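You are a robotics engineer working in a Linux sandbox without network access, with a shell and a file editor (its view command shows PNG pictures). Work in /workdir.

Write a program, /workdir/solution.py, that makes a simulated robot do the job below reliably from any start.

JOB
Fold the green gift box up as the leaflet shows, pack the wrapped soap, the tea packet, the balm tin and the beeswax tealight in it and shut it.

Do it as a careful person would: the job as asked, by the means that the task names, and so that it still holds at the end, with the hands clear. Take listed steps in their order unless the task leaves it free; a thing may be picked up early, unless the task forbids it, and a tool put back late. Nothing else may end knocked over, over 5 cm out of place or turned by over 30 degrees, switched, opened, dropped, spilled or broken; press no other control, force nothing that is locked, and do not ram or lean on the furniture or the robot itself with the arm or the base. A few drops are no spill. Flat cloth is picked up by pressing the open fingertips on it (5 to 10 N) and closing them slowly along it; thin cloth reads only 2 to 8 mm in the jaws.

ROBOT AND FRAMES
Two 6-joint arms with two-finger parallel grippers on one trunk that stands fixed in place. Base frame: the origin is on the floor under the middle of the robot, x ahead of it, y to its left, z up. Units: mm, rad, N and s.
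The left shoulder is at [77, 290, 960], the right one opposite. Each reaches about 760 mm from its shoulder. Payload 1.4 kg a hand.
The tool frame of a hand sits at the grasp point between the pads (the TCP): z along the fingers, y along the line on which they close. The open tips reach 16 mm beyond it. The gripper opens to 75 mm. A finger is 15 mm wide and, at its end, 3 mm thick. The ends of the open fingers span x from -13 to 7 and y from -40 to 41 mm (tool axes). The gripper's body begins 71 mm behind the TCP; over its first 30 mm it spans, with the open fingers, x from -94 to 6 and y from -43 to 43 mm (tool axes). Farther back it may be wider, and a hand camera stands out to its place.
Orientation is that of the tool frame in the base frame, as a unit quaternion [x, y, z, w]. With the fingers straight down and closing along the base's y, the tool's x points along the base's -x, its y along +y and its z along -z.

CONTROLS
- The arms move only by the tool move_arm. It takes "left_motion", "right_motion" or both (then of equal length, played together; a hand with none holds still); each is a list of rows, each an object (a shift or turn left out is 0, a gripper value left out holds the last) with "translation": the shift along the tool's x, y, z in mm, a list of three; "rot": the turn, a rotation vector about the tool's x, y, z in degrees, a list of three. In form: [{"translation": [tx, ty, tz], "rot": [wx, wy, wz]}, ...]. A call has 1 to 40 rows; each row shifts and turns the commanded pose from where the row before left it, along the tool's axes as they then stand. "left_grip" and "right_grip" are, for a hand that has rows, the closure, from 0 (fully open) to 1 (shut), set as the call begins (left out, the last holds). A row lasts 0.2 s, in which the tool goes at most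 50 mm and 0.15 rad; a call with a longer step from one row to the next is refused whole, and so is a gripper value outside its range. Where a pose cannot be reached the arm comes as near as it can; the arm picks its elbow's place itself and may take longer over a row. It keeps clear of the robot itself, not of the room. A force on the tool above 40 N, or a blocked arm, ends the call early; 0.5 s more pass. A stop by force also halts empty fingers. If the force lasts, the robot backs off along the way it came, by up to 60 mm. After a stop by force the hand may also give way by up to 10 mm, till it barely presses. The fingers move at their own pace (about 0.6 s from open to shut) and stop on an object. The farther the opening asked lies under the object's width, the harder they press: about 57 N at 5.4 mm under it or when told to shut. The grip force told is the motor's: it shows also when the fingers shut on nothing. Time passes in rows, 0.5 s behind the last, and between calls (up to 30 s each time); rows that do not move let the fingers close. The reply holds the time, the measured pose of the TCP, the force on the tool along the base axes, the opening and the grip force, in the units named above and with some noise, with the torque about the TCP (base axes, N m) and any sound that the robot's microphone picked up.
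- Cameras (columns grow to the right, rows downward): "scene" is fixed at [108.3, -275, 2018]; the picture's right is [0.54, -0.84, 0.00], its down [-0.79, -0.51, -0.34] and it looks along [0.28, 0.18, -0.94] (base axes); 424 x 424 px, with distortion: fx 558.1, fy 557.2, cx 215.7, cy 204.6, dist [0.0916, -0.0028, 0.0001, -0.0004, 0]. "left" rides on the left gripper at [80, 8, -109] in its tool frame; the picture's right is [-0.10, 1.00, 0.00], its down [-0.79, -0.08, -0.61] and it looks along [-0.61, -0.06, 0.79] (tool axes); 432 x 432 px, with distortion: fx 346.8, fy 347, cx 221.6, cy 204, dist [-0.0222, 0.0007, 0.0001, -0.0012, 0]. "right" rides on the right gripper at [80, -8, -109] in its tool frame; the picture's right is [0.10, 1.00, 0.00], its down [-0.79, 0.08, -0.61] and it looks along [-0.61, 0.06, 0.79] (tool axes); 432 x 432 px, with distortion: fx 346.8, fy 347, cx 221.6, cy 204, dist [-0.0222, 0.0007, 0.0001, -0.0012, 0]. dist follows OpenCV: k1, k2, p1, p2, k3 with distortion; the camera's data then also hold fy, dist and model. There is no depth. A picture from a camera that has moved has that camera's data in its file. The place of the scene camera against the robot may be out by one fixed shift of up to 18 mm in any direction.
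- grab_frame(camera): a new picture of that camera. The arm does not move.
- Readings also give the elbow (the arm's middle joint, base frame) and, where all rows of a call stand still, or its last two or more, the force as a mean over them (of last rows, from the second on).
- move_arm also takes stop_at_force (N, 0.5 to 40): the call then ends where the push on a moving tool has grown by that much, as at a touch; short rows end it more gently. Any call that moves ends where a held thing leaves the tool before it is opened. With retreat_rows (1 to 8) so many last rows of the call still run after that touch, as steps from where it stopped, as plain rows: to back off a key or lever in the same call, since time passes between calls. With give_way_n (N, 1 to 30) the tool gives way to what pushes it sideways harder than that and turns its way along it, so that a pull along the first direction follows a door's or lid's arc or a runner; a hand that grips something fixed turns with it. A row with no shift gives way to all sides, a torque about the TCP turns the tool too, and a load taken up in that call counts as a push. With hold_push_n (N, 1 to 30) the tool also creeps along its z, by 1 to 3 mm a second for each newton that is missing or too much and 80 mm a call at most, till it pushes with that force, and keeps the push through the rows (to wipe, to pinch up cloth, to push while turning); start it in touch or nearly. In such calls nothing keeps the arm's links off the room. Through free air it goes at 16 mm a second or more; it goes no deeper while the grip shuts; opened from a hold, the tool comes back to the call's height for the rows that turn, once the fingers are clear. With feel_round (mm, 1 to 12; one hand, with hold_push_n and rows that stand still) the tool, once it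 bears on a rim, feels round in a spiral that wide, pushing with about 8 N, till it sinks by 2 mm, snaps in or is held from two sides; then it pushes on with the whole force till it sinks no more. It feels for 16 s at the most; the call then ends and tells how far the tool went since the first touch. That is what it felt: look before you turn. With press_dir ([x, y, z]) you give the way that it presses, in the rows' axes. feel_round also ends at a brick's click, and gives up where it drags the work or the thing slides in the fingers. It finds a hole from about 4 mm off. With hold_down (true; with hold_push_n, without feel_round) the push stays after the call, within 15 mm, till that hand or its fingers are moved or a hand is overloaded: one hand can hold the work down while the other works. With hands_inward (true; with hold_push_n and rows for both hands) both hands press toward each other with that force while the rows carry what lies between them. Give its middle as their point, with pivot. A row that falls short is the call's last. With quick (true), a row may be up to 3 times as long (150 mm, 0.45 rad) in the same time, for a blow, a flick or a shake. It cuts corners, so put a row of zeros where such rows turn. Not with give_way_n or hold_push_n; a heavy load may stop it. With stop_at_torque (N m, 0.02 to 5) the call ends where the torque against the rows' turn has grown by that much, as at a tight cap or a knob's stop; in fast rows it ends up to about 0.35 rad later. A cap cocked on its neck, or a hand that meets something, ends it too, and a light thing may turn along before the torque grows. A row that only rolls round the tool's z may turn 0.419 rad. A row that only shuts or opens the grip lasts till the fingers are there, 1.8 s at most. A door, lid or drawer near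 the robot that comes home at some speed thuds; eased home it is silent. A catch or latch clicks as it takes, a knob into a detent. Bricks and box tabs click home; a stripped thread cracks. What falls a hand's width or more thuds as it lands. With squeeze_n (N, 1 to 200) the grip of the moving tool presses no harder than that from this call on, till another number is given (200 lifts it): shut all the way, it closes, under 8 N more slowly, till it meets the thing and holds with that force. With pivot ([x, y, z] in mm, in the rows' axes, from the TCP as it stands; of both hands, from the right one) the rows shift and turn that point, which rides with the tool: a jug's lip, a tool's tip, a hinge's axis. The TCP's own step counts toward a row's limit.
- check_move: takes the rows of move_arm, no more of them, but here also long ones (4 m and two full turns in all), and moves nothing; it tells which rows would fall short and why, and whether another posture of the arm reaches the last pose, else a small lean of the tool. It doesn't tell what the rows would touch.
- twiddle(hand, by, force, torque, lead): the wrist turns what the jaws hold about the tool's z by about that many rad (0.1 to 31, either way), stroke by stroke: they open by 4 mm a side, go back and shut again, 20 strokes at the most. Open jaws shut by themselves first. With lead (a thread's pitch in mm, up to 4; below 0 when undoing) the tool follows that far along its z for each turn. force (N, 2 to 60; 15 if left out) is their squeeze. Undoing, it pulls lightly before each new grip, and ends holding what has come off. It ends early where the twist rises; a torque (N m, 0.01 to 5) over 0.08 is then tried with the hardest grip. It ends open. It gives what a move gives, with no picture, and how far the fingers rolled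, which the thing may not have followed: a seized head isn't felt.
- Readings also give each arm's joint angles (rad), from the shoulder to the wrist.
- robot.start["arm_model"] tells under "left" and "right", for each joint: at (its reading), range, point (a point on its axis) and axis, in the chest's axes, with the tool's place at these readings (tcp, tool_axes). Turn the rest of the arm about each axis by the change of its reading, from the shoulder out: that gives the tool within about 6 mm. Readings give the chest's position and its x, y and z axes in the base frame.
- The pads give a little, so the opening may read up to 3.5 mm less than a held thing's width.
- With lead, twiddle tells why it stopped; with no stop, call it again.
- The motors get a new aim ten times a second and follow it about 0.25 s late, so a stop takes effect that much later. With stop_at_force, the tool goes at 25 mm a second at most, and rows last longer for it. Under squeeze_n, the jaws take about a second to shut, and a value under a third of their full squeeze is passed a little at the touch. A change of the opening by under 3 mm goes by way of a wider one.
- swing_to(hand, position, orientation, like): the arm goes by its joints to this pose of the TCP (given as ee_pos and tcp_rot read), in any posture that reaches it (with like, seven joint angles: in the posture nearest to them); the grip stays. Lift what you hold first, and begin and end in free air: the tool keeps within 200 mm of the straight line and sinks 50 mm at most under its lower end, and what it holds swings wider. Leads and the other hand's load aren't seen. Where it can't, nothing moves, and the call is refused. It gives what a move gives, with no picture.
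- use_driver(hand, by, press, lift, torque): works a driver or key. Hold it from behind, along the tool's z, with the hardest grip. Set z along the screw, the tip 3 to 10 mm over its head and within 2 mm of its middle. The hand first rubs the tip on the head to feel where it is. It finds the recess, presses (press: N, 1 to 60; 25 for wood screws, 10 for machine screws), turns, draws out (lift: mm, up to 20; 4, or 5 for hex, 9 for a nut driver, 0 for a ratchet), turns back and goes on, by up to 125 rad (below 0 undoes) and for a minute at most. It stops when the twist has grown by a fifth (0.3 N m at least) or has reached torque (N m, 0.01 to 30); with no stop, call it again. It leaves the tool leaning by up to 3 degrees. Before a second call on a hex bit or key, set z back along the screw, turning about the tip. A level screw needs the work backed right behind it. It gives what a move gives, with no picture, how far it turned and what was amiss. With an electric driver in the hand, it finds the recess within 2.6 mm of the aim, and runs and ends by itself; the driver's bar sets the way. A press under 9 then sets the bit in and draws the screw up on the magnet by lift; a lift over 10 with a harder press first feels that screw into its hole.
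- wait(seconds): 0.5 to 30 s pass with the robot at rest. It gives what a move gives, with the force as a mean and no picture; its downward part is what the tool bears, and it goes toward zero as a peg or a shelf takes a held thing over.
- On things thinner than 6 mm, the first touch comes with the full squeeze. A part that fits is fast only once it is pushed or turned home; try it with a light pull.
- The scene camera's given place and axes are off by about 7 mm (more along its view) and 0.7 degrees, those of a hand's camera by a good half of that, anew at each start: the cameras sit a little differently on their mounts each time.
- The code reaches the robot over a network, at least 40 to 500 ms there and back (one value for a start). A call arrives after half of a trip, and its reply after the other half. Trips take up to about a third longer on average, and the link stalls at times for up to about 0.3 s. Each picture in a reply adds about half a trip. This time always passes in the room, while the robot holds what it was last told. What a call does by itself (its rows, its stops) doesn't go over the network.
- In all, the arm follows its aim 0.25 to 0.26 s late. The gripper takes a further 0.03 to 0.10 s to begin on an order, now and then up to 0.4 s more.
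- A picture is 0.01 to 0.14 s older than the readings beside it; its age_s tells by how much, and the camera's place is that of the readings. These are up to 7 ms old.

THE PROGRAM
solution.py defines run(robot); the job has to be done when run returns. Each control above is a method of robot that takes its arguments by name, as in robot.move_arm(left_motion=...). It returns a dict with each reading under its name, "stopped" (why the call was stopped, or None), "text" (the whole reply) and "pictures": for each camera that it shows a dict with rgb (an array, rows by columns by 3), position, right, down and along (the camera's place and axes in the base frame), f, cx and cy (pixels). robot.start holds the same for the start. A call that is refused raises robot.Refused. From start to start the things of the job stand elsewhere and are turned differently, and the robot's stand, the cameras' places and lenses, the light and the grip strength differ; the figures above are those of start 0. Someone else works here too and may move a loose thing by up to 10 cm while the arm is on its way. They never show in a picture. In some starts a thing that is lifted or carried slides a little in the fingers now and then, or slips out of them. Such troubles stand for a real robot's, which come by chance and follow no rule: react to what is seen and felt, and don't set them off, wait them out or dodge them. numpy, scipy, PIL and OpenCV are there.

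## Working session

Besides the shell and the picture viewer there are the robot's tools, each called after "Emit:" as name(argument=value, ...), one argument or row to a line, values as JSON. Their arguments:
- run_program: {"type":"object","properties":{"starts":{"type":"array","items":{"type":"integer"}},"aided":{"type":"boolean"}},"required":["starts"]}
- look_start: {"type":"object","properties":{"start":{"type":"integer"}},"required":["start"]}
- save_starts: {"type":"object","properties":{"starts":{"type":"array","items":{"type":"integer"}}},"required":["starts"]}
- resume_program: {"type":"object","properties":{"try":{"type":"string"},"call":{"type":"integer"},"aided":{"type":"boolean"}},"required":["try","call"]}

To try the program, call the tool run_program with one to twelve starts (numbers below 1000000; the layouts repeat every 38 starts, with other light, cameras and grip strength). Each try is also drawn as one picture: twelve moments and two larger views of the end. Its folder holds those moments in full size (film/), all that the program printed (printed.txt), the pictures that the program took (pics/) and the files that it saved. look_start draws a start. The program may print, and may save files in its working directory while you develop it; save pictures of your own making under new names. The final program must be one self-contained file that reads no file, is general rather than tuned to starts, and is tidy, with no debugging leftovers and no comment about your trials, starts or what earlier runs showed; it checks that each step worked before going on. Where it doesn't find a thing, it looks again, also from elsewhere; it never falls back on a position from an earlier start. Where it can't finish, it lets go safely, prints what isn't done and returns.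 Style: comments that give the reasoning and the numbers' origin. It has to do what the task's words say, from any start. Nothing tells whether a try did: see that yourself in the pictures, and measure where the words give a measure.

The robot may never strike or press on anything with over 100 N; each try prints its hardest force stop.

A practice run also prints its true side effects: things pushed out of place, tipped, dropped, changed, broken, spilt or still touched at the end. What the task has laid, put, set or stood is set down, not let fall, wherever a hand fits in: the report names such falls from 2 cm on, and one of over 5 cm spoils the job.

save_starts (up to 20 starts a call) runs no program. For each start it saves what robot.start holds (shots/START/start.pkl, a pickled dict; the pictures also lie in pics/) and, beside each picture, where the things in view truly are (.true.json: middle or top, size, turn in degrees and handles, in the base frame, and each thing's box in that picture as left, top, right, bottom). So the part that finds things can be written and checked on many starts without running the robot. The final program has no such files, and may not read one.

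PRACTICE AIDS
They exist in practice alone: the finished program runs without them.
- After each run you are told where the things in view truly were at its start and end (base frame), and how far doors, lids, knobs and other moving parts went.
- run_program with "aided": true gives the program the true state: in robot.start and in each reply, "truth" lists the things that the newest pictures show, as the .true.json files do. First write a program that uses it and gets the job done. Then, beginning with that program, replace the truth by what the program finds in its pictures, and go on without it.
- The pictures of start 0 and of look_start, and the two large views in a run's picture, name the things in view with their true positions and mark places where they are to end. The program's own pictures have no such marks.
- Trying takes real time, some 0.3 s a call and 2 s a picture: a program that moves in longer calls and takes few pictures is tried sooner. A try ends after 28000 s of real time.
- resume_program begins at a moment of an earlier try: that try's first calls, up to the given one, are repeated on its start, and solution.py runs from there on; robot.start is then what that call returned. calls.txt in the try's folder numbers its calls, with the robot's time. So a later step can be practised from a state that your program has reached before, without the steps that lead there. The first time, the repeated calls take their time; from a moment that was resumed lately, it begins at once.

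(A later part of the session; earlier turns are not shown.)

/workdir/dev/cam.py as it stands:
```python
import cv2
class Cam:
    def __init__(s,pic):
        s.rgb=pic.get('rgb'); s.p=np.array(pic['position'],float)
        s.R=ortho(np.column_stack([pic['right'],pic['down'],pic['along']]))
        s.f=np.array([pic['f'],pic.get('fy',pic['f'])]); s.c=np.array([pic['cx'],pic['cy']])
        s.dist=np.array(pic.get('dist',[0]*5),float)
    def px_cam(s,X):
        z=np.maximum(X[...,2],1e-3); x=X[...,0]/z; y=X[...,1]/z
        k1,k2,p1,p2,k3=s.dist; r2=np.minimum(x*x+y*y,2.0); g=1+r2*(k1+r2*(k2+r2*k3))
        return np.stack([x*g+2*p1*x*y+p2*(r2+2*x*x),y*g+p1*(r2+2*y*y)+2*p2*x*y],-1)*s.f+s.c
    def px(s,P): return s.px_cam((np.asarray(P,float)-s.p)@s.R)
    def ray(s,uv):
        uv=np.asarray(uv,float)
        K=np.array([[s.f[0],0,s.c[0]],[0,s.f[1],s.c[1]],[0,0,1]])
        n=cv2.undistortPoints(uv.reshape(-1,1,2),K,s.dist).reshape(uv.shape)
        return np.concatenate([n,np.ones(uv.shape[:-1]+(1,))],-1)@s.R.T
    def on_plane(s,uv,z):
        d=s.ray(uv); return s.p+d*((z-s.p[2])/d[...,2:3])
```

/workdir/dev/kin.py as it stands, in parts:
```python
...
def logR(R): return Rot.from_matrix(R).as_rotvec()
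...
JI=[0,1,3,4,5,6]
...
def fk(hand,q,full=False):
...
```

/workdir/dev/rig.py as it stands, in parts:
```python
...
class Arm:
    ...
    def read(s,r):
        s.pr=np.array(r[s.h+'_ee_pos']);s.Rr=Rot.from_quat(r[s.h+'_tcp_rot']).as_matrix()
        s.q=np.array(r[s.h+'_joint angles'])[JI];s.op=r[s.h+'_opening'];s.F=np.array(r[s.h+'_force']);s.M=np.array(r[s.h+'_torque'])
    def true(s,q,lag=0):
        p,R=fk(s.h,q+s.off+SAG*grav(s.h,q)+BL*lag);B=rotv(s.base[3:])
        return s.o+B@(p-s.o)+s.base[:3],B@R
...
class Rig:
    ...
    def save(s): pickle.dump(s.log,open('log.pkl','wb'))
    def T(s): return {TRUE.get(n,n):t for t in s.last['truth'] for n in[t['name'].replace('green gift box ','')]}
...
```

```bash
cd /workdir; cat dev/skills.py dev/f1.py dev/cal0.py
```

```text
LEN={'side':49.6,'wing':42,'flap':41.5,'inne':48.5}
def straddle(u,sg,lean,tilt):
    """tool pointing down and closing along u; lean turns it about u, tilt lifts the finger on the +u side"""
    return rotv(np.cross(u,EZ)*tilt*D)@rotv(u*lean*D)@np.column_stack([np.cross(sg*u,-EZ),sg*u,-EZ])
def corner(R): return -5*np.clip(R[2,0]/0.1,-1,1)
def spots(name): return {'side':(0,-35,35),'wing':(0,),'flap':(0,-35,35),'inne':(0,)}[name[:4]]
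class Bridge:
    def __init__(s,b,name,hands=HANDS):
        s.b,s.name=b,name;s.L=LEN[name[:4]];c,s.u,_=b.box.crease(name);s.k=np.cross(s.u,EZ)
        s.op=75 if s.L>45 else 68;s.d=s.op+1.5-s.L*np.cos(b.box.ang[name]*D)-4.5;best=[];cloud=b.box.cloud()
        for s.h in hands:
            for e in spots(name):
                s.H=c+s.k*e;s.H[2]=TABLE
                for s.sg in(1,-1):
                    for s.lean in(0,15,-15,25,-25,35,-35):
                        m=b.rate(s.h,[s.W(0),s.W(35,o=55),s.W(0,50)],s.op,cloud)
                        best.append((min(m,20)-abs(s.lean)*0.2-abs(e)*.05,m,s.h,s.H,s.sg,s.lean))
        _,m,s.h,s.H,s.sg,s.lean=max(best,key=lambda v:v[0]);s.A=b.arm[s.h];print('bridge',name,s.h,'margin %.0f'%m,s.sg,s.lean)
    def W(s,tilt,z=0,F=None,o=None):
        R=straddle(s.u,s.sg,s.lean,tilt)
        return tipat(s.H-s.u*s.d+EZ*(3+z),R,[corner(straddle(s.u,s.sg,s.lean,0)),-s.sg*((o or s.op)/2+1.5),16],None if F is None else -EZ*F)
    def r(s,tag):
        b,A=s.b,s.A;p,R=A.pose();f=[p+R@[s.W(0,0,1)[3][0],k*s.sg*A.op/2,16]-s.H for k in(-1,1)]
        s.M=(A.M+np.cross(p-s.H-f[0],A.F)/1000)@s.k
        print('  %d %s in %.0f/%.0f out %.0f/%.0f tilt %.1f op %.1f M %.2f'%(b.n,tag,f[0]@s.u,f[0][2],f[1]@s.u,f[1][2],np.arcsin(s.sg*R[2,1])/D,A.op,s.M),b.angs(s.name))
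    def tilt(s,t,sq=None,g=None,o=None,N=None,rate=3):
        o0,N0=s.o,s.N;s.o=o or s.A.op;s.N=N or N0;n=int(max(3,abs(t-s.t)/rate))
        s.b.play(s.h,[s.W(s.t+(t-s.t)*k,0,N0+(s.N-N0)*k,o0+(s.o-o0)*k) for k in np.arange(1,n+1)/n],g,**({'squeeze_n':sq} if sq else {}));s.t=t
    def run(s,N=24):
        b,h,W,A=s.b,s.h,s.W,s.A;s.N=N;s.t=t0=-np.arcsin(3/s.op)/D-0.3;s.o=s.op;g=1-s.op/75
        if b.room(h,[A.rough(*W(t,z))[0] for t,z in((0,0),(35,0),(0,60))],s.op,None,b.arm[OTHER[h]].now())<15: b.travel(OTHER[h])
        b.travel(h,*W(t0,50),g=g);b.grab(h);b.go(h,*W(t0,8),step=12);b.settle(h,W(t0,6))
        b.play(h,[W(t0,z) for z in(4,2,0,-2,-3)]+[W(t0,0,N*f) for f in(.25,.5,.75,1,1)]);s.r('down')
        for k in range(4):
            if s.M<0.6: break
            s.tilt(s.t+0.5);s.r('rock')
        t0=s.t;ok=False
        for top,sq,n in((16,14,24),(33,11,18)):
            s.tilt(t0,sq,1,o=s.op-6,N=N);s.tilt(t0);s.r('squeezed');s.tilt(top,N=n);s.r('tilted');ok=A.op>s.L-12
            s.tilt(top,200,g,o=s.op)
            if not ok or top>20: break
            s.tilt(t0,rate=5,N=N)
        b.play(h,[W(s.t,0,s.N*f) for f in(.6,.3,0)]+[W(s.t,z) for z in(10,30,50,70)]);A.bias[:]=0
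        return ok
def plan_hold(b,h,points,cloud):
    out=[]
    for cost,t in points:
        w=t-b.arm[h].o;rad=np.arctan2(w[1],w[0])/D
        for pit in(10,25,38,48):
            for da in(0,-30,30,-60,60):
                for roll in(0,45,-45,90,-90):
                    R=down(pit,rad+da,roll);P=[tipat(t,R),tipat(t+EZ*50,R)];m=b.rate(h,P,0,cloud)
                    if m>-5: out.append((m,cost+pit*.15+abs(da)*.03,b.arm[h].world(b.arm[h].rough(*P[0])[0],0),t,R))
    return out
def plan_pair(b,work,points,cloud):
    """work: (cost, hand, poses, opening, clouds, what)"""
    rated=[(b.rate(h,P,op,C),cost,h,P,op,what) for cost,h,P,op,C,what in work];rated=[r for r in rated if r[0]>-5]
    rated.sort(key=lambda r:r[1]-min(r[0],15));holds={};best=None
    for m,cost,h,P,op,what in rated[:24]:
        if best and min(m,15)-cost<best[0]: break
        o=OTHER[h]
        if o not in holds: holds[o]=plan_hold(b,o,points,cloud)
        sweep=np.vstack([b.arm[h].world(b.arm[h].rough(*w)[0],op) for w in P])
        for mh,ch,a,t,R in holds[o]:
            if best and min(m,mh,15)-cost-ch<best[0]: continue
            g=gap(a,sweep)-30;v=min(m,mh,g,15)-cost-ch
            if best is None or v>best[0]: best=(v,(m,mh,g),h,what,t,R)
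    if best is None: raise Trouble('no way to reach')
    print('pair',best[2],np.array(best[1]),best[3],(best[4]-b.box.p)@b.box.R,'pitch %.0f'%(np.arccos(-best[5][2,2])/D))
    return best[2:]
def press(b,h,t,R,N=16):
    A=b.arm[h];off=[corner(R),0,16];W=lambda z,F=None:tipat(t+EZ*z,R,off,F)
    if b.room(h,[A.rough(*W(z))[0] for z in(0,50)],0,None,b.arm[OTHER[h]].now())<10: b.travel(OTHER[h])
    b.travel(h,*W(50),g=1)
    b.play(h,[W(z) for z in(38,26,16,10,6,3,0,-2)]+[W(0,-EZ*N*f) for f in(.25,.5,.75,1)]);A.held=W,N
def unpress(b,h):
    W,N=b.arm[h].held;b.play(h,[W(0,-EZ*N*f) for f in(.6,.3,0)]+[W(z) for z in(10,30,50,70)])
def hold_points(B,name):
    if name[:4] in('wing','flap'): P=[(0,0,150),(2,0,95),(4,0,30),(4,0,-30)]
    elif name[:4]=='side': P=[(0,0,40),(0,0,-40),(1,0,95),(1,0,-95),(4,0,150)]
    else: P=[(0,0,10),(0,0,95),(0,0,-95),(0,0,170),(1,0,220)]
    return [(c,B.at(x,y,3)) for c,x,y in P]
def overfold(b,name,end=148):
    B=b.box;L=LEN[name[:4]];c,u,_=B.crease(name);k=np.cross(u,EZ);t0=B.ang[name];r=L-11
    def tip(th):
        if th<=60: return np.array([L*np.cos(th*D)+2,max(L*np.sin(th*D)-14,5)])
        a=th-2.5-12*max(0,(90-th)/30);return r*np.array([np.cos(a*D),np.sin(a*D)])
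    def W(v,o,F=None):
        e,sg,lean,tilt=o;R=straddle(u,sg,lean,tilt)
        return tipat(c+k*e+u*v[0]+EZ*v[1],R,[corner(straddle(u,sg,lean,0)),-sg*2,16],F)
    pre=tip(t0)+[14,0];ths=[t0,max(t0,60),100,end];C=[B.cloud()]*2+[B.bent({name:t}).cloud([name]) for t in ths]
    work=[(abs(lean)*.1+abs(e)*.04+abs(tilt+10)*.2,h,[W(pre+[0,50],o),W(pre,o)]+[W(tip(t),o) for t in ths],0,C,o) for h in HANDS for e in spots(name) for sg in(1,-1) for lean in(0,15,-15,30,-30) for tilt in(-20,-10,0,8) for o in[(e,sg,lean,tilt)]]
    h,o,t,R=plan_pair(b,work,hold_points(B,name),np.vstack([B.bent({name:t}).cloud() for t in ths]));A=b.arm[h]
    press(b,OTHER[h],t,R);b.travel(h,*W(pre+[0,50],o),g=1);b.grab(h);b.go(h,*W(pre,o),step=12);b.settle(h,W(pre,o),2.5)
    def push(th):
        M=0.9*L/49.6*{'side':.12,'wing':.1,'flap':.14}[name[:4]]*min(max(th-t0,0),0.48*th,62)*D
        return W(tip(th),o,(-u*np.sin(th*D)+EZ*np.cos(th*D))*M/r*1000)
    th=t0;b.go(h,*W(tip(t0),o),step=5)
    for goal in(65,100,130,end):
        if goal<=th: continue
        b.play(h,[push(x) for x in np.linspace(th,goal,2+int((goal-th)/7))[1:]]);th=goal;b.settle(h,push(th),1.5 if th==end else 4,3 if th==end else 1)
        p,R=A.pose();v=p+R@push(th)[3]-c;print('  %d aim'%b.n,tip(th),'tip %.0f %.0f'%(v@u,v[2]),b.angs(name))
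    A.bias[:]=0;b.play(h,[W(tip(x),o) for x in np.arange(end-5,70,-10)]+[W(tip(70)+[6,z],o) for z in(20,45)]);unpress(b,OTHER[h])
def ear(b,name,end=150):
    B=b.box;side='side'+name[-1];a0=B.ang[name];r=44;s0=B.ang[side]
    u=B.R[:,0]*(1 if name[-1]=='+' else -1);v=B.R[:,1]*(-1 if name[0]=='f' else 1);c=B.p+u*86.4+v*65.7;zt=29;sw=128
    def tool(o): 
        R=rotv(EZ*o[0]*D)@rotv(np.cross(u,EZ)*o[1]*D)@rotv(u*o[2]*D)@np.column_stack([-v,np.cross(-EZ,-v),-EZ])
        return R,np.sign(R[:,1]@u)
    def W(al,o,z=0,op=75,x=None,rr=r):
        R,sg=tool(o);d=v*np.cos(al*D)-u*np.sin(al*D);n=-u*np.cos(al*D)-v*np.sin(al*D)
        t=c+d*rr-n*2+EZ*(zt+z)
        if al<90: t=t+u*4*np.cos(al*D)
        t=t-n*max(0,-(R[:,2]@n)/-R[2,2]*18)
        if x is not None: t=t-u*((t-c)@u+x)
        return tipat(t,R,[5,-sg*op/2,16])
    lean0=(90-s0)*D*40;pre=min(a0,0)-np.degrees((12+lean0)/r)
    als=[a0,45,90,sw];C=[B.bent({name:a}).cloud([name,side]) for a in[a0,a0]+als]
    work=[(abs(yw)*.15+abs(tl)*.25+abs(ln)*.15,h,[W(pre,o,45),W(pre,o)]+[W(a,o) for a in als]+[W(sw,o,40)],75,C+C[-1:],o) for h in HANDS for yw in(0,20,-20) for tl in(0,8,16,-8) for ln in(0,15,-15) for o in[(yw,tl,ln)]]
    h,o,t,R=plan_pair(b,work,hold_points(B,name),np.vstack(C));A=b.arm[h]
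    press(b,OTHER[h],t,R);b.travel(h,*W(pre,o,45),g=0);b.grab(h);b.settle(h,W(pre,o,35),3);b.go(h,*W(pre,o),step=10);al=pre
    for goal in(45,90,sw):
        b.play(h,[W(a,o) for a in np.linspace(al,goal,2+int((goal-al)/8))[1:]]);al=goal;b.settle(h,W(al,o),3,2 if al==sw else 1)
        print('  %d'%b.n,goal,(A.pose()[0]-W(al,o)[0])@B.R,b.angs(name,side))
    op=3.2-r*np.cos(sw*D)*np.tan((180-end)*D)+18*np.tan(abs(o[1])*D)*.5;x0=r*np.sin(sw*D)+2
    b.play(h,[W(sw,o,0,75+(op-75)*f,x0+(op-1.5-x0)*f) for f in(.2,.5,.8,1,1)],1-op/75,squeeze_n=200);print('  %d squeezed %.1f'%(b.n,op),A.op,b.angs(name,side));b.grab(h)
    b.play(h,[W(sw,o,0,op+(75-op)*f,op-1.5+(x0-op+1.5)*f) for f in(.2,.5,.8,1)]+[W(a,o) for a in(120,110,100,90,80,70)]+[W(70,o,z) for z in(10,25,45,60)],0);unpress(b,OTHER[h])
def drag(b,xy,yaw,N=7):
    B=b.box;dy=(yaw-B.yaw+180)%360-180;d=np.r_[xy,TABLE]-B.p;at=lambda k:Box(B.p+d*k,B.yaw+dy*k);plan={};cloud=B.cloud()
    ends={'left':1,'right':-1} if np.cos(B.yaw*D)>0 else {'left':-1,'right':1}
    for h in HANDS:
        best=None
        for y in((200,170,150) if ends[h]>0 else (-30,-95,0)):
            for pit in(5,20,35,45):
                for roll in(0,45,-45,90,-90):
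                    def W(k,z=0,F=None,y=y,pit=pit,roll=roll,h=h):
                        t=at(k).at(0,y,3+z);w=t-b.arm[h].o;R=down(pit,np.arctan2(w[1],w[0])/D,roll);return tipat(t,R,[corner(R),0,16],F)
                    v=min(b.rate(h,[W(0),W(.5),W(1),W(0,50),W(1,50)],0),15)-pit*.2-abs(roll)*.01
                    if best is None or v>best[0]: best=(v,W,y)
        plan[h]=best[1:]
    for h in HANDS: b.travel(h,*plan[h][0](0,45),g=1)
    both=lambda L:b.playq({h:[b.arm[h].target(*w) for w in L(*plan[h])] for h in HANDS})
    both(lambda W,y:[W(0,z) for z in(34,22,14,8,4,1,-2)]+[W(0,0,-EZ*N*f) for f in(.4,.8,1)])
    n=int(max(np.linalg.norm(at(1).at(0,y,0)-B.at(0,y,0)) for W,y in plan.values())/5)+2
    F=lambda k,y:unit(at(k+.01).at(0,y,0)-at(k).at(0,y,0))*N*0.5-EZ*N
    both(lambda W,y:[W(k,0,F(k,y)) for k in np.arange(n+1)/n])
    both(lambda W,y:[W(1,0,-EZ*N*f) for f in(1,.6,.2)]+[W(1,z) for z in(10,30,55)])
    B.place(xy,yaw)
def job(b):
    b.box=Box([396,-121],9.1);b.travel("left");b.travel("right");drag(b,[385,-170],10);b.know()
    for n in('side+','side-'):
        for k in range(3):
            Bridge(b,n).run();b.know()
            if b.box.ang[n]>18: break
        overfold(b,n);b.know()
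    for n in('fear+','fear-','bear+','bear-'):
        ear(b,n);b.know()
def run(robot):
    b=Rig(robot,19)
    try: job(b)
    except Trouble as e: print('TROUBLE',e)
    finally: b.save()
CAL={(19, 'left'): {'off': [-7e-05, -0.01052, -0.00181, -0.07331, 0.01475, -0.00494], 'cam': [1.58176, 3.05451, -3.72848, -0.00324, -0.00713, -0.00148], 'box': [0.0229, 0.00098, -0.00076], 'base': [-20.59874, -0.89427, 4.5405, 0.00529, -0.00079, 0.00111]}, (19, 'right'): {'off': [-0.00181, 0.00679, -0.00821, -0.0783, -0.01767, 0.08864], 'cam': [0.49939, 5.80856, 2.29014, 0.00055, 0.00351, 0.00119], 'box': [0.024, 0.00715, 0.00018], 'base': [-21.58883, -6.43559, -0.41197, -0.01052, -0.01745, -0.00053]}, (4, 'left'): {'off': [-0.00325, -0.01043, -0.006, -0.04221, -0.01513, 0.00015], 'cam': [4.44278, 3.40471, -2.89888, -0.00041, -0.00604, -1e-05], 'box': [0.01308, -0.00241, -0.00045], 'base': [-11.75782, 2.15713, -1.23168, 0.01074, -0.00658, 0.00149]}, (4, 'right'): {'off': [0.00028, -0.01082, 0.00162, 0.01249, 0.00355, 0.0147], 'cam': [-0.67427, 3.9854, 0.4761, -0.00334, -0.0019, -0.00222], 'box': [-0.004, 0.00049, -5e-05], 'base': [3.58595, -0.44473, -1.31291, -0.00268, -0.00013, -0.0001]}, (30, 'left'): {'off': [0.00236, -0.00843, -0.00127, 0.05103, 0.03088, 0.00997], 'cam': [-0.12401, 1.04635, -2.03788, -0.00252, -0.00279, 0.00054], 'box': [-0.01041, 0.0018, 0.00047], 'base': [9.36961, -1.61903, -4.7608, 0.00192, -0.00762, -0.00243]}, (30, 'right'): {'off': [-0.00131, 0.0067, -0.01498, -0.00325, 0.00899, -0.03199], 'cam': [-2.79766, 4.27023, 5.16592, -0.00148, -0.00358, -0.00254], 'box': [0.00673, -0.00221, 0.00021], 'base': [-6.0522, 1.99137, -3.19963, -0.00358, -0.01391, -0.00051]}}
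```

View /workdir/start0/pics/000_scene.png

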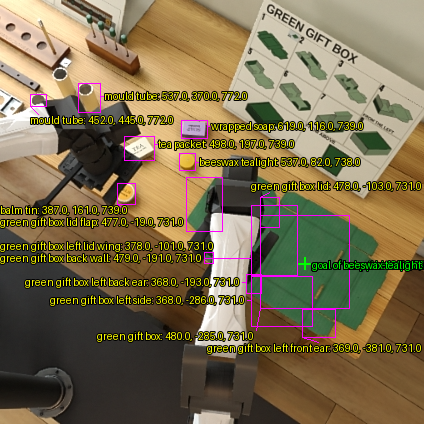

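```bash
cd /workdir; ls runs | tail -8; ls runs/027_start19; cat runs/027_start19/printed.txt | tail -70; cat /tmp/fake.py; cat /tmp/st.py; cat dev/fit0.py; cat dev/off.py
```

```text
020_start30
021_start30
022_start19
023_start19
024_start19
025_start19
026_start19
027_start19
calls.txt
film
film.png
log.pkl
pics
printed.txt
solution.py
8 box [ 389. -161.] 9.0 0 
bridge side+ right margin 16 -1 15
  16 down in -21/3 out 53/-0 tilt -2.4 op 74.1 M 1.48 side+ 0.1
  17 rock in -20/2 out 54/0 tilt -1.4 op 74.5 M -0.08 side+ 0.1
  19 squeezed in -19/2 out 50/0 tilt -1.6 op 69.2 M -0.00 side+ 0.4
  20 tilted in -14/3 out 43/21 tilt 17.5 op 59.8 M -0.07 side+ 26.1
  24 squeezed in -8/2 out 49/3 tilt 0.5 op 57.2 M -0.01 side+ 8.6
  25 tilted in -15/2 out 14/21 tilt 32.5 op 34.3 M -0.10 side+ 11.5
28 box [ 373. -162.] 8.0 0 side+ 12
bridge side+ right margin 16 1 -15
  35 down in -20/3 out 54/1 tilt -1.8 op 73.9 M 1.56 side+ 11.5
  36 rock in -22/2 out 52/-0 tilt -1.5 op 73.9 M 0.58 side+ 11.5
  38 squeezed in -20/2 out 49/0 tilt -1.2 op 68.9 M 0.07 side+ 11.8
  39 tilted in -12/3 out 42/21 tilt 17.7 op 56.8 M -0.07 side+ 37.1
  43 squeezed in -6/2 out 48/3 tilt 1.5 op 53.9 M 0.02 side+ 15.8
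  44 tilted in -18/3 out 19/27 tilt 33.2 op 43.7 M -0.18 side+ 46.4
47 box [ 354. -161.] 6.0 0 side+ 18
pair right [17.1 15.5 20.3] (0, 1, 0, 0) [ 0. 95.  3.] pitch 38
travel left tight -4
49 STOPPED stopped in row 12 (left hand): the arm was blocked (hand on something outside); the commanded pose is now the measured one
  58 aim [23.5 30.6] tip 25 24 side+ 37.3
  60 aim [-5.  38.3] tip -26 30 side+ 19.2
  62 aim [-23.5  30.6] tip -37 24 side+ 19.2
  66 aim [-31.8  21.9] tip -36 22 side+ 19.2
69 box [ 309. -153.] -5.0 0 side+ 19
bridge side- right margin -23 1 0
travel right tight -21
71 STOPPED stopped in row 24 (right hand): the arm was blocked (hand on the robot's body); the commanded pose is now the measured one
TROUBLE right hand out of reach, approached as far as the arm can: row 1 (row 1: the arm would meet the robot's body; short by 8.0 mm and 0.052 rad)
# dry run: checks reach and clearances only
import sys,pickle,glob,json,time
import numpy as np
from scipy.spatial.transform import Rotation as Rot
src=open('/workdir/solution.py').read();G={};exec(src,G)
st=int(sys.argv[1]);d=pickle.load(open(f'/workdir/shots/{st}/start.pkl','rb'))
if G.get('RESUME'): d=pickle.load(open('/tmp/resume.pkl','rb'))
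d['truth']=[];d['stopped']=None;d['text']=''
P={h:G['fk'](h,np.array(G['RESUME']['arms'][h][0]) if G.get('RESUME') else np.array(d[h+'_joint angles'])[G['JI']]) for h in('left','right')};N=[0];rig=[]
class R:
    start=d
    class Refused(Exception): pass
    def move_arm(s,**k):
        N[0]+=1;b=rig[0]
        for h in P:
            if h+'_grip' in k: d[h+'_opening']=max(75*(1-k[h+'_grip']),60 if k.get('squeeze_n',200)<30 else 0)
            if h+'_motion' in k:
                q=b.arm[h].qd;qq=np.zeros(7);qq[G['JI']]=q;d[h+'_joint angles']=qq.tolist();p,Rm=G['fk'](h,q);d[h+'_ee_pos']=p.tolist();d[h+'_tcp_rot']=Rot.from_matrix(Rm).as_quat().tolist()
                for r in k[h+'_motion']: assert np.linalg.norm(r['translation'])<=50 and np.linalg.norm(r['rot'])*G['D']<=0.15
        return d
    def grab_frame(s,**k): return d
    def wait(s,**k): return d
Rig=G['Rig'];i0=Rig.__init__
def init(s,*a,**k): i0(s,*a,**k);rig.append(s)
Rig.__init__=init;Rig.save=lambda s:None;Rig.know=lambda *a:None;Rig.settle=lambda *a,**k:None
def after(f,fn):
    g=G[f]
    def w(b,n=None,*a,**k):
        r=g(b,n,*a,**k) if n else g(b,*a,**k);fn(b.box.ang,n);return r
    G[f]=w
r0=G['Bridge'].run
def br(s,*a,**k): r0(s,*a,**k);s.b.box.ang[s.name]=25;return True
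G['Bridge'].run=br
after('overfold',lambda a,n:a.update({n:86,**({'fear'+n[-1]:-20,'bear'+n[-1]:-20} if n[0]=='s' else {})}));after('ear',lambda a,n:a.update({n:88}))
exec(open('/workdir/dev/fakex.py').read())
t=time.time();G['run'](R());print('calls',N[0],'cpu %.0f'%(time.time()-t))
exec(open('/workdir/dev/off.py').read())
L=pickle.load(open(f'runs/{sys.argv[1]}/log.pkl','rb'));h=sys.argv[2]
for l in L:
    r=l['r']
    if 'left_ee_pos' not in r or not int(sys.argv[3])<=l['n']<=int(sys.argv[4]): continue
    q=np.array(r[h+'_joint angles'])[JI];p,R=fk(h,q);pc,Rc=fk(h,l['qc'][h]);b=[t for t in r['truth'] if t['name']=='green gift box']
    print(l['n'],'%.0f %.2f'%(np.linalg.norm(p-pc),np.linalg.norm(logR(R.T@Rc))),l['pose'][h][0],r[h+'_force'],r[h+'_opening'],r[h+'_grip_force'],np.round(1000*(l['qc'][h]-q)).astype(int),b and b[0]['centre'][:2],(r['stopped'] or '')[:60])
HALF=[(0,-173.3),(30.5,-173.3),(32,-176),(64,-176),(65.5,-173.3),(82.5,-173.3),(84.7,-126),(91,-125.2),(124.5,-125.2),(134.5,-104.5),(134.5,-67),(136,-66),(136,66),(134.5,67),(134.5,102.5),(125,122),(91,122),(92,128),(107,140),(118,157),(124,169.5),(124,224),(84.5,238.5),(84,246),(77.5,248),(67,287.5),(0,287.5)]
def outline_pts(half,step=4):
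    poly=np.array(half+[(-x,y) for x,y in half[-2:0:-1]],float)
    P=[];N=[]
    for a,b in zip(poly,np.roll(poly,-1,0)):
        L=np.linalg.norm(b-a)
        if L<8: continue
        t=(b-a)/L;n=int(L//step)
        for k in range(n):
            P.append(a+(b-a)*(k+.5)/n);N.append([t[1],-t[0]])
    for s in (1,-1):
        pass
    return np.c_[P,np.zeros(len(P))],np.c_[N,np.zeros(len(P))]
def greenness(rgb):
    f=rgb.astype(np.float32)
    return (f[...,1]-f[...,0])/(f[...,1]+f[...,0]+20)
def samp(im,uv):
    uv=uv.astype(np.float32)
    return cv2.remap(im,uv[...,0],uv[...,1],cv2.INTER_LINEAR,borderMode=cv2.BORDER_REPLICATE)
def fit_flat(c,Rb,pb,P,N,ranges=(40,30,20,12,8,5,4,3,3),dbg=None):
    """adjust box pose (Rb,pb) in the camera's nominal frame"""
    g=greenness(c.rgb);H,W=g.shape
    v=c.rgb.max(-1).astype(np.float32);sat=c.rgb.max(-1).astype(int)-c.rgb.min(-1)
    fing=cv2.dilate(cv2.morphologyEx(((sat<22)&(v<130)&(g<0.08)).astype(np.uint8),cv2.MORPH_OPEN,np.ones((7,7))),np.ones((5,5))).astype(np.float32)
    x=np.zeros(6)
    def X(x,P): return (P@Rb.T+pb-c.p)@rotv(x[3:]).T+c.p+x[:3]
    for rg in ranges:
        uv=c.px(X(x,P));n=c.px(X(x,P+N))-uv
        t=c.px(X(x,P+np.cross(N,[0,0,1])))-uv;t/=np.linalg.norm(t,axis=1)[:,None]
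        m=np.c_[t[:,1],-t[:,0]];m*=np.sign((m*n).sum(1))[:,None]
        s=np.arange(-rg-2,rg+2.1,0.5)
        S=uv[:,None]+m[:,None]*s[None,:,None]
        G=samp(g,S);dG=G[:,:-6]-G[:,6:];ss=s[3:-3]
        dG=dG*(G[:,:-6]>0.08)*(G[:,6:]<0.06)*(samp(fing,S)[:,6:]<0.1)
        dG*=((S>1)&(S<[W-2,H-2])).all(-1)[:,6:]&((S>1)&(S<[W-2,H-2])).all(-1)[:,:-6]
        k=(dG*np.exp(-0.5*(ss/rg)**2)).argmax(1);ar=np.arange(len(k));ok=dG[ar,k]>0.12
        w=np.maximum(dG-0.5*dG[ar,k][:,None],0)*(np.abs(ss[None]-ss[k][:,None])<2.1);off=(w*ss).sum(1)/(w.sum(1)+1e-9)
        tgt=uv+m*off[:,None]
        for it in range(4):
            f=lambda x:((c.px(X(x,P[ok]))-tgt[ok])*m[ok]).sum(1)
            r=f(x);eps=np.array([.1,.1,.1,1e-3,1e-3,1e-3]);J=np.column_stack([(f(x+np.eye(6)[i]*eps[i])-r)/eps[i] for i in range(6)])
            sg=max(0.6,rg/4);w=1/(1+(r/sg)**2)/sg**2/4
            Pi=np.diag(1/np.array([15,15,15,.06,.06,.06])**2)
            A=J.T@(J*w[:,None])+Pi;x-=np.linalg.solve(A,J.T@(w*r)+Pi@x)
    r=f(x);Rd=rotv(x[3:])
    # true camera pose if the box is where it was said to be
    c2=Cam.__new__(Cam);c2.__dict__.update(c.__dict__);c2.R=Rd.T@c.R;c2.p=c.p-Rd.T@x[:3]
    c2.obs=(P[ok][np.abs(r)<1.5]@Rb.T+pb,tgt[ok][np.abs(r)<1.5],m[ok][np.abs(r)<1.5])
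    return c2,int((np.abs(r)<1.2).sum()),int(ok.sum()),np.linalg.inv(A)
import sys,json,glob,pickle,os
from PIL import Image
exec(open('/workdir/dev/kin.py').read());exec(open('/workdir/dev/cam.py').read())
np.set_printoptions(precision=2,suppress=True,linewidth=200)
def loadpic(f):
    d=json.load(open(f.replace('.png','.json')));d['rgb']=np.array(Image.open(f).convert('RGB'));return d
def topview(c,x0=100,x1=900,y0=-700,y1=600,res=2.,z=731):
    xs=np.arange(x1,x0,-res);ys=np.arange(y1,y0,-res)
    P=np.stack(np.broadcast_arrays(xs[:,None],ys[None,:],z),-1)
    uv=c.px(P).astype(np.float32)
    return cv2.remap(c.rgb,uv[...,0],uv[...,1],cv2.INTER_LINEAR)
def grid(ims,cols,out):
    h=max(i.shape[0] for i in ims);w=max(i.shape[1] for i in ims)
    W=np.zeros((h*((len(ims)+cols-1)//cols),w*cols,3),np.uint8)
    for k,i in enumerate(ims): W[(k//cols)*h:(k//cols)*h+i.shape[0],(k%cols)*w:(k%cols)*w+i.shape[1]]=i
    Image.fromarray(W).save(out)
def boxview(c,ctr,yaw,res=0.5,z=733,x=(-150,150),y=(-190,300)):
    ys=np.arange(y[0],y[1],res);xs=np.arange(x[0],x[1],res)
    P=np.stack(np.broadcast_arrays(xs[:,None],ys[None,:],0.),-1)@Rz(yaw).T+[ctr[0],ctr[1],z]
    uv=c.px(P).astype(np.float32)
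    return cv2.remap(c.rgb,uv[...,0],uv[...,1],cv2.INTER_CUBIC)
def drawgrid(im,res=0.5,x=(-150,150),y=(-190,300),step=50):
    im=im.copy()
    for v in range(-300,301,step):
        a=int((v-x[0])/res);b=int((v-y[0])/res)
        if 0<=a<im.shape[0]: im[a,::4]=255;cv2.putText(im,str(v),(0,a),0,0.4,(255,255,0))
        if 0<=b<im.shape[1]: im[::4,b]=255;cv2.putText(im,str(v),(b,10),0,0.4,(255,255,0))
    return im
def boxtruth(i):
    T={}
    for f in glob.glob(f'/workdir/shots/{i}/pics/*.true.json'):
        for t in json.load(open(f))['things']: T[t['name']]=t
    c=np.array(T['green gift box']['centre']);yaw=T['green gift box']['yaw']*D
    for n in('green gift box lid flap',):
        if n in T: d=np.array(T[n]['handles'][0])-c;yaw=np.arctan2(-d[0],d[1])
    return c,yaw
```

View /workdir/runs/027_start19/film.png

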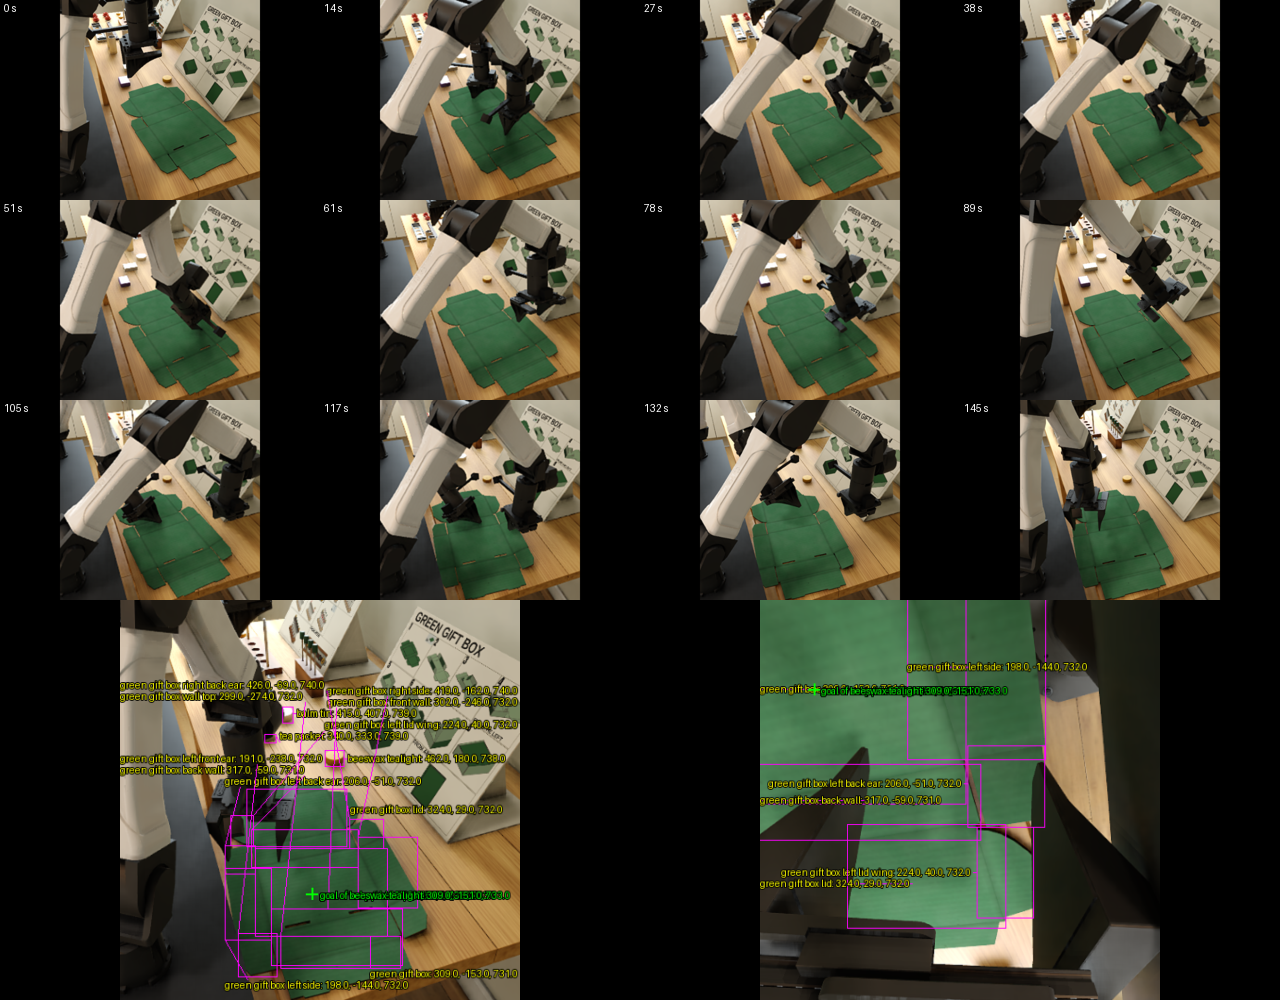

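```bash
cd /workdir; ls pics | head -30; ls /tmp/*.png | head -50; python3 - <<'E'
import json
d=json.load(open('shots/19/pics/000_scene.true.json'))
for t in d['things']: print(t)
print({k:v for k,v in d.items() if k!='things'})
E
```

```text
/tmp/a.png
/tmp/b.png
/tmp/lay.png
{'name': 'green gift box', 'centre': [396.0, -121.0, 731.0], 'size': [173.0, 138.0, 3.0], 'yaw': 9.0, 'tilt': 0, 'foot_top_z': [730.0, 733.0], 'box': [186, 234, 330, 327]}
{'name': 'wrapped soap', 'centre': [287.0, 224.0, 739.0], 'size': [60.0, 40.0, 18.0], 'yaw': -91.0, 'tilt': 0, 'foot_top_z': [730.0, 748.0], 'box': [123, 161, 149, 186]}
{'name': 'green gift box inside', 'top': [395.0, -120.0, 733.0], 'size': [146.0, 101.0], 'yaw': 9.0}
{'name': 'tea packet', 'centre': [340.0, 333.0, 739.0], 'size': [60.0, 44.0, 18.0], 'yaw': -2.0, 'tilt': 0, 'foot_top_z': [730.0, 748.0], 'box': [133, 136, 141, 153]}
{'name': 'balm tin', 'centre': [415.0, 407.0, 739.0], 'size': [50.0, 50.0, 18.0], 'yaw': -110.0, 'tilt': 0, 'foot_top_z': [730.0, 748.0]}
{'name': 'beeswax tealight', 'centre': [462.0, 180.0, 738.0], 'size': [39.0, 39.0, 16.0], 'yaw': -125.0, 'tilt': 0, 'foot_top_z': [730.0, 746.0], 'box': [217, 159, 237, 176]}
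{'name': 'green gift box left back ear', 'centre': [272.0, -47.0, 731.0], 'handles': [[278.0, -24.0, 731.0]], 'moves': 'turns', 'axis': [0.99, 0.15, 0.0], 'pivot': [275.0, -74.0, 731.0], 'now': 0.0, 'shut_open': [90.0, 0.0], 'box': [151, 248, 185, 279]}
{'name': 'green gift box left lid wing', 'centre': [268.0, 46.0, 731.0], 'handles': [[252.0, 55.0, 731.0]], 'moves': 'turns', 'axis': [-0.15, 0.99, 0.0], 'pivot': [286.0, 46.0, 731.0], 'now': 0.0, 'shut_open': [90.0, 0.0], 'box': [128, 210, 174, 249]}
{'name': 'green gift box lid flap', 'centre': [354.0, 142.0, 731.0], 'handles': [[352.0, 154.0, 731.0]], 'moves': 'turns', 'axis': [0.99, 0.15, 0.0], 'pivot': [358.0, 122.0, 731.0], 'now': 0.0, 'shut_open': [90.0, 0.0], 'box': [145, 176, 222, 208]}
{'name': 'green gift box back wall', 'centre': [381.0, -29.0, 731.0], 'moves': 'turns', 'axis': [0.99, 0.15, 0.0], 'pivot': [385.0, -53.0, 731.0], 'now': -0.0, 'shut_open': [90.0, 0.0], 'box': [173, 219, 277, 268]}
{'name': 'green gift box lid', 'centre': [367.0, 59.0, 731.0], 'moves': 'turns', 'axis': [0.99, 0.15, 0.0], 'pivot': [377.0, -5.0, 731.0], 'now': -0.0, 'shut_open': [90.0, 0.0], 'box': [145, 184, 260, 249]}
{'name': 'green gift box left side', 'centre': [286.0, -139.0, 731.0], 'moves': 'turns', 'axis': [-0.15, 0.99, 0.0], 'pivot': [310.0, -135.0, 731.0], 'now': 0.0, 'shut_open': [90.0, 0.0], 'box': [158, 269, 229, 340]}
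{'name': 'green gift box right lid wing', 'centre': [466.0, 77.0, 731.0], 'handles': [[479.0, 91.0, 731.0]], 'moves': 'turns', 'axis': [0.15, -0.99, 0.0], 'pivot': [448.0, 71.0, 731.0], 'now': 0.0, 'shut_open': [90.0, 0.0], 'box': [226, 184, 265, 218]}
{'name': 'green gift box left front ear', 'centre': [301.0, -232.0, 731.0], 'handles': [[314.0, -253.0, 731.0]], 'moves': 'turns', 'axis': [-0.99, -0.15, 0.0], 'pivot': [295.0, -204.0, 731.0], 'now': -0.0, 'shut_open': [90.0, 0.0], 'box': [200, 326, 250, 369]}
{'name': 'green gift box right back ear', 'centre': [491.0, -12.0, 731.0], 'handles': [[483.0, 8.0, 731.0]], 'moves': 'turns', 'axis': [0.99, 0.15, 0.0], 'pivot': [496.0, -39.0, 731.0], 'now': 0.0, 'shut_open': [90.0, 0.0], 'box': [262, 211, 301, 234]}
{'name': 'mould tube', 'centre': [302.0, 520.0, 772.0], 'size': [35.0, 35.0, 85.0], 'yaw': -90.0, 'tilt': 0, 'foot_top_z': [730.0, 815.0], 'box': [102, 75, 122, 116]}
{'time_s': 0.0}
```

```bash
cd /workdir; python3 - <<'E'
exec(open('dev/off.py').read())
import glob
# enlarge the leaflet from the best available picture
im=Image.open('shots/0/pics/000_scene.png').crop((225,0,424,200)).resize((1000,1000),Image.LANCZOS);im.save('/tmp/a.png')
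E
ls runs; cat txt.py
```

```text
003_start0
004_start19
005_start19
005_start30
005_start4
006_start19
007_start19
008_start19
009_start19
010_start19
011_start19
012_start19
013_start19
014_start19
015_start4
016_start30
017_start30
018_start30
019_start30
020_start30
021_start30
022_start19
023_start19
024_start19
025_start19
026_start19
027_start19
import pickle,sys,glob,os
d=sys.argv[1] if len(sys.argv)>1 else max(glob.glob('runs/*'),key=os.path.getmtime)
L=pickle.load(open(d+'/log.pkl','rb'));n=0
for i,l in enumerate(L):
    x=[s for s in l['r']['text'].split('\n') if not s.startswith(('t:','left_','right_','chest','left joints allow','right joints allow'))]
    if x and l['tag']=='move' and n<12: print(i+1,x);n+=1
```

View /tmp/a.png

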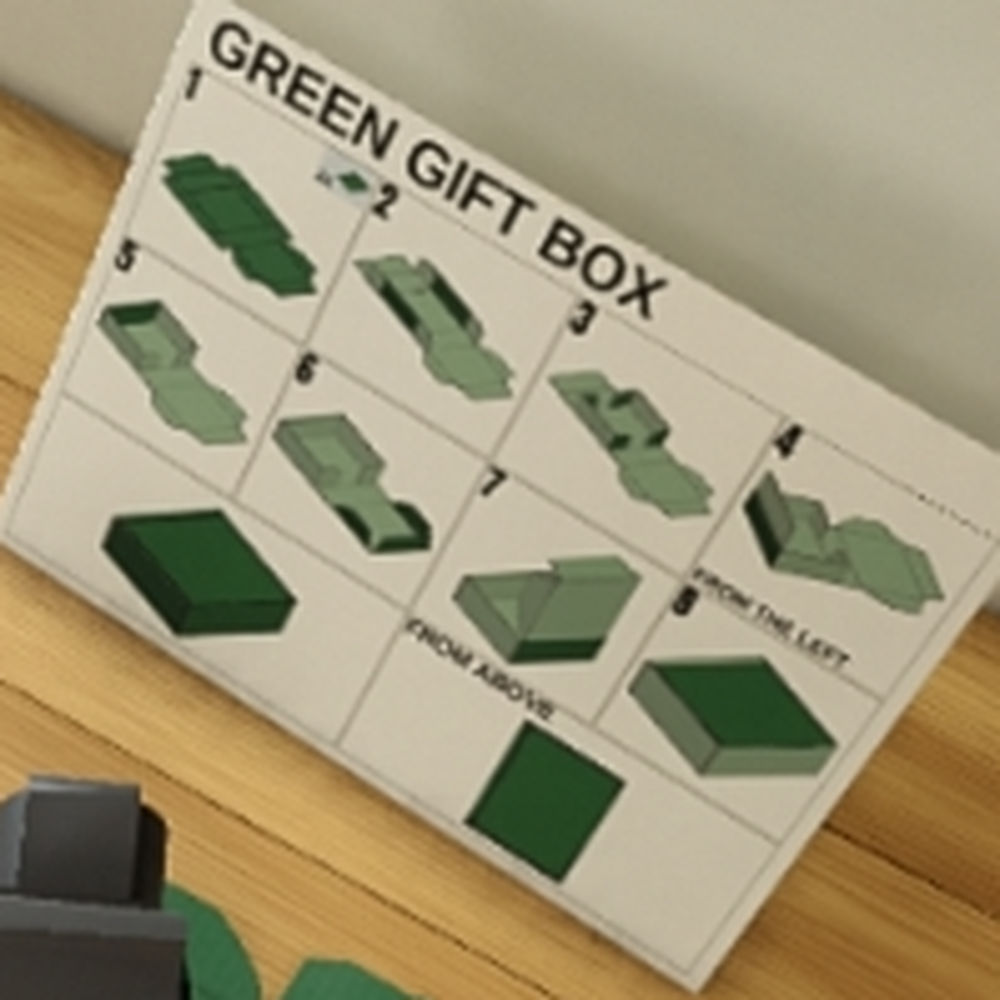

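```bash
cd /workdir; cat > /tmp/blk.py <<'E'
exec(open('/workdir/dev/off.py').read())
out=[]
for f in sorted(glob.glob('runs/*/log.pkl')):
    L=pickle.load(open(f,'rb'));prev={}
    for i,l in enumerate(L):
        r=l['r']
        if 'left_ee_pos' not in r or 'qc' not in l: continue
        for h in('left','right'):
            try: qc=l['qc'][h]
            except Exception: continue
            q=np.array(r[h+'_joint angles'])[JI];p,R=fk(h,q);pc,Rc=fk(h,qc);e=np.linalg.norm(p-pc)
            st=r['stopped'] or ''
            if h in prev:
                e0,pc0,p0=prev[h]
                if e>70 or h in st: out.append((f[5:8],i+1,h,'%.0f->%.0f'%(e0,e),'rot %.2f'%np.linalg.norm(logR(R.T@Rc)),'dcmd %.0f'%np.linalg.norm(pc-pc0),'dp %.0f'%np.linalg.norm(p-p0),np.round(qc-q,2),r[h+'_force'],st[:70] if h in st else '')) if np.linalg.norm(pc-pc0)>40 or h in st else 0
            prev[h]=(e,pc,p)
for o in out: print(*o)
E
python3 /tmp/blk.py | cut -c1-220 | tail -50; grep -n "" runs/027_start19/calls.txt | sed -n 48,50p | cut -c1-600
```

```text
007 3 left 116->117 rot 0.32 dcmd 60 dp 50 [ 0.17  0.25 -0.22 -0.14 -0.04 -0.12] [-0.1, 0.2, 0.4] 
007 10 right 57->92 rot 0.80 dcmd 96 dp 0 [-0.04  0.64  0.61 -1.65  0.2   0.5 ] [2.6, 1.9, -1.5] 
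007 34 right 157->141 rot 0.74 dcmd 60 dp 55 [-0.1   0.19  0.82 -1.35  0.25  0.4 ] [2.7, 3.2, -0.6] 
011 5 left 19->79 rot 0.19 dcmd 64 dp 2 [ 0.01  0.11  0.04  0.03  0.01 -0.01] [-2.1, 4.1, 17.4] 
012 4 right 17->80 rot 0.21 dcmd 67 dp 3 [0.01 0.1  0.05 0.06 0.   0.02] [0.3, -2.1, 20.0] 
013 5 left 19->83 rot 0.20 dcmd 70 dp 3 [ 0.01  0.11  0.05  0.05  0.02 -0.01] [-1.6, 3.4, 19.0] 
014 5 left 20->105 rot 0.26 dcmd 92 dp 5 [ 0.01  0.13  0.06  0.07  0.02 -0.01] [-1.3, 3.7, 23.1] 
020 26 left 8->91 rot 0.23 dcmd 93 dp 6 [ 0.    0.11  0.04 -0.    0.19 -0.03] [-3.6, 2.8, 17.8] 
025 23 left 13->98 rot 0.30 dcmd 94 dp 8 [ 0.01  0.09  0.07  0.13 -0.04  0.04] [5.1, -0.4, 16.6] 
026 17 right 78->89 rot 0.25 dcmd 61 dp 7 [ 0.01  0.1   0.06  0.07  0.11 -0.  ] [0.7, 1.0, 20.1] 
026 19 right 104->83 rot 0.12 dcmd 61 dp 11 [-0.01  0.14  0.03 -0.1   0.1  -0.  ] [-5.4, -0.8, 25.2] 
026 22 right 68->138 rot 0.44 dcmd 110 dp 11 [ 0.01  0.08  0.09  0.26  0.07 -0.04] [1.9, 1.2, 4.0] stopped in row 10 (right hand): the arm was blocked; the commanded pos
026 23 right 138->123 rot 0.39 dcmd 7 dp 18 [ 0.01  0.07  0.07  0.23  0.04 -0.05] [0.8, -0.9, -1.2] stopped in row 3 (right hand): the arm was blocked (hand on something 
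026 34 left 9->109 rot 0.33 dcmd 125 dp 8 [ 0.01  0.11  0.08  0.13 -0.04  0.02] [2.6, 0.0, 21.4] 
026 48 left 109->95 rot 0.22 dcmd 74 dp 32 [-0.    0.13  0.06 -0.07  0.2  -0.06] [-2.3, 1.5, 24.9] 
026 50 left 84->104 rot 0.30 dcmd 73 dp 33 [0.01 0.12 0.09 0.08 0.02 0.03] [-0.3, 1.0, 25.1] 
026 53 left 108->102 rot 0.26 dcmd 87 dp 30 [-0.01  0.12  0.06 -0.14  0.25 -0.08] [-3.8, -0.7, 24.5] 
027 20 right 63->87 rot 0.24 dcmd 64 dp 8 [ 0.01  0.1   0.06  0.08 -0.01  0.03] [2.2, -1.3, 18.5] 
027 22 right 103->80 rot 0.09 dcmd 62 dp 12 [-0.01  0.14  0.06 -0.1  -0.02 -0.05] [-2.0, -0.4, 26.5] 
027 25 right 66->80 rot 0.25 dcmd 76 dp 28 [ 0.01  0.04  0.06  0.15 -0.01  0.03] [5.6, 0.1, 6.0] 
027 39 right 54->74 rot 0.20 dcmd 65 dp 6 [0.01 0.09 0.06 0.05 0.   0.01] [1.4, -1.1, 16.6] 
027 44 right 55->79 rot 0.26 dcmd 82 dp 28 [ 0.01  0.04  0.06  0.15 -0.01 -0.02] [4.0, 0.8, 9.2] 
027 49 left 11->80 rot 0.26 dcmd 99 dp 46 [ 0.01  0.04  0.04  0.18 -0.04  0.02] [-0.3, 1.5, 2.9] stopped in row 12 (left hand): the arm was blocked (hand on something 
027 71 right 25->14 rot 0.37 dcmd 251 dp 233 [ 0.08 -0.08  0.1  -0.03  0.02 -0.29] [-2.3, -2.4, 1.6] stopped in row 24 (right hand): the arm was blocked (hand on the robot
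48:48 98.7 s move_arm
49:49 102.4 s move_arm
50:50 104.8 s move_arm
```

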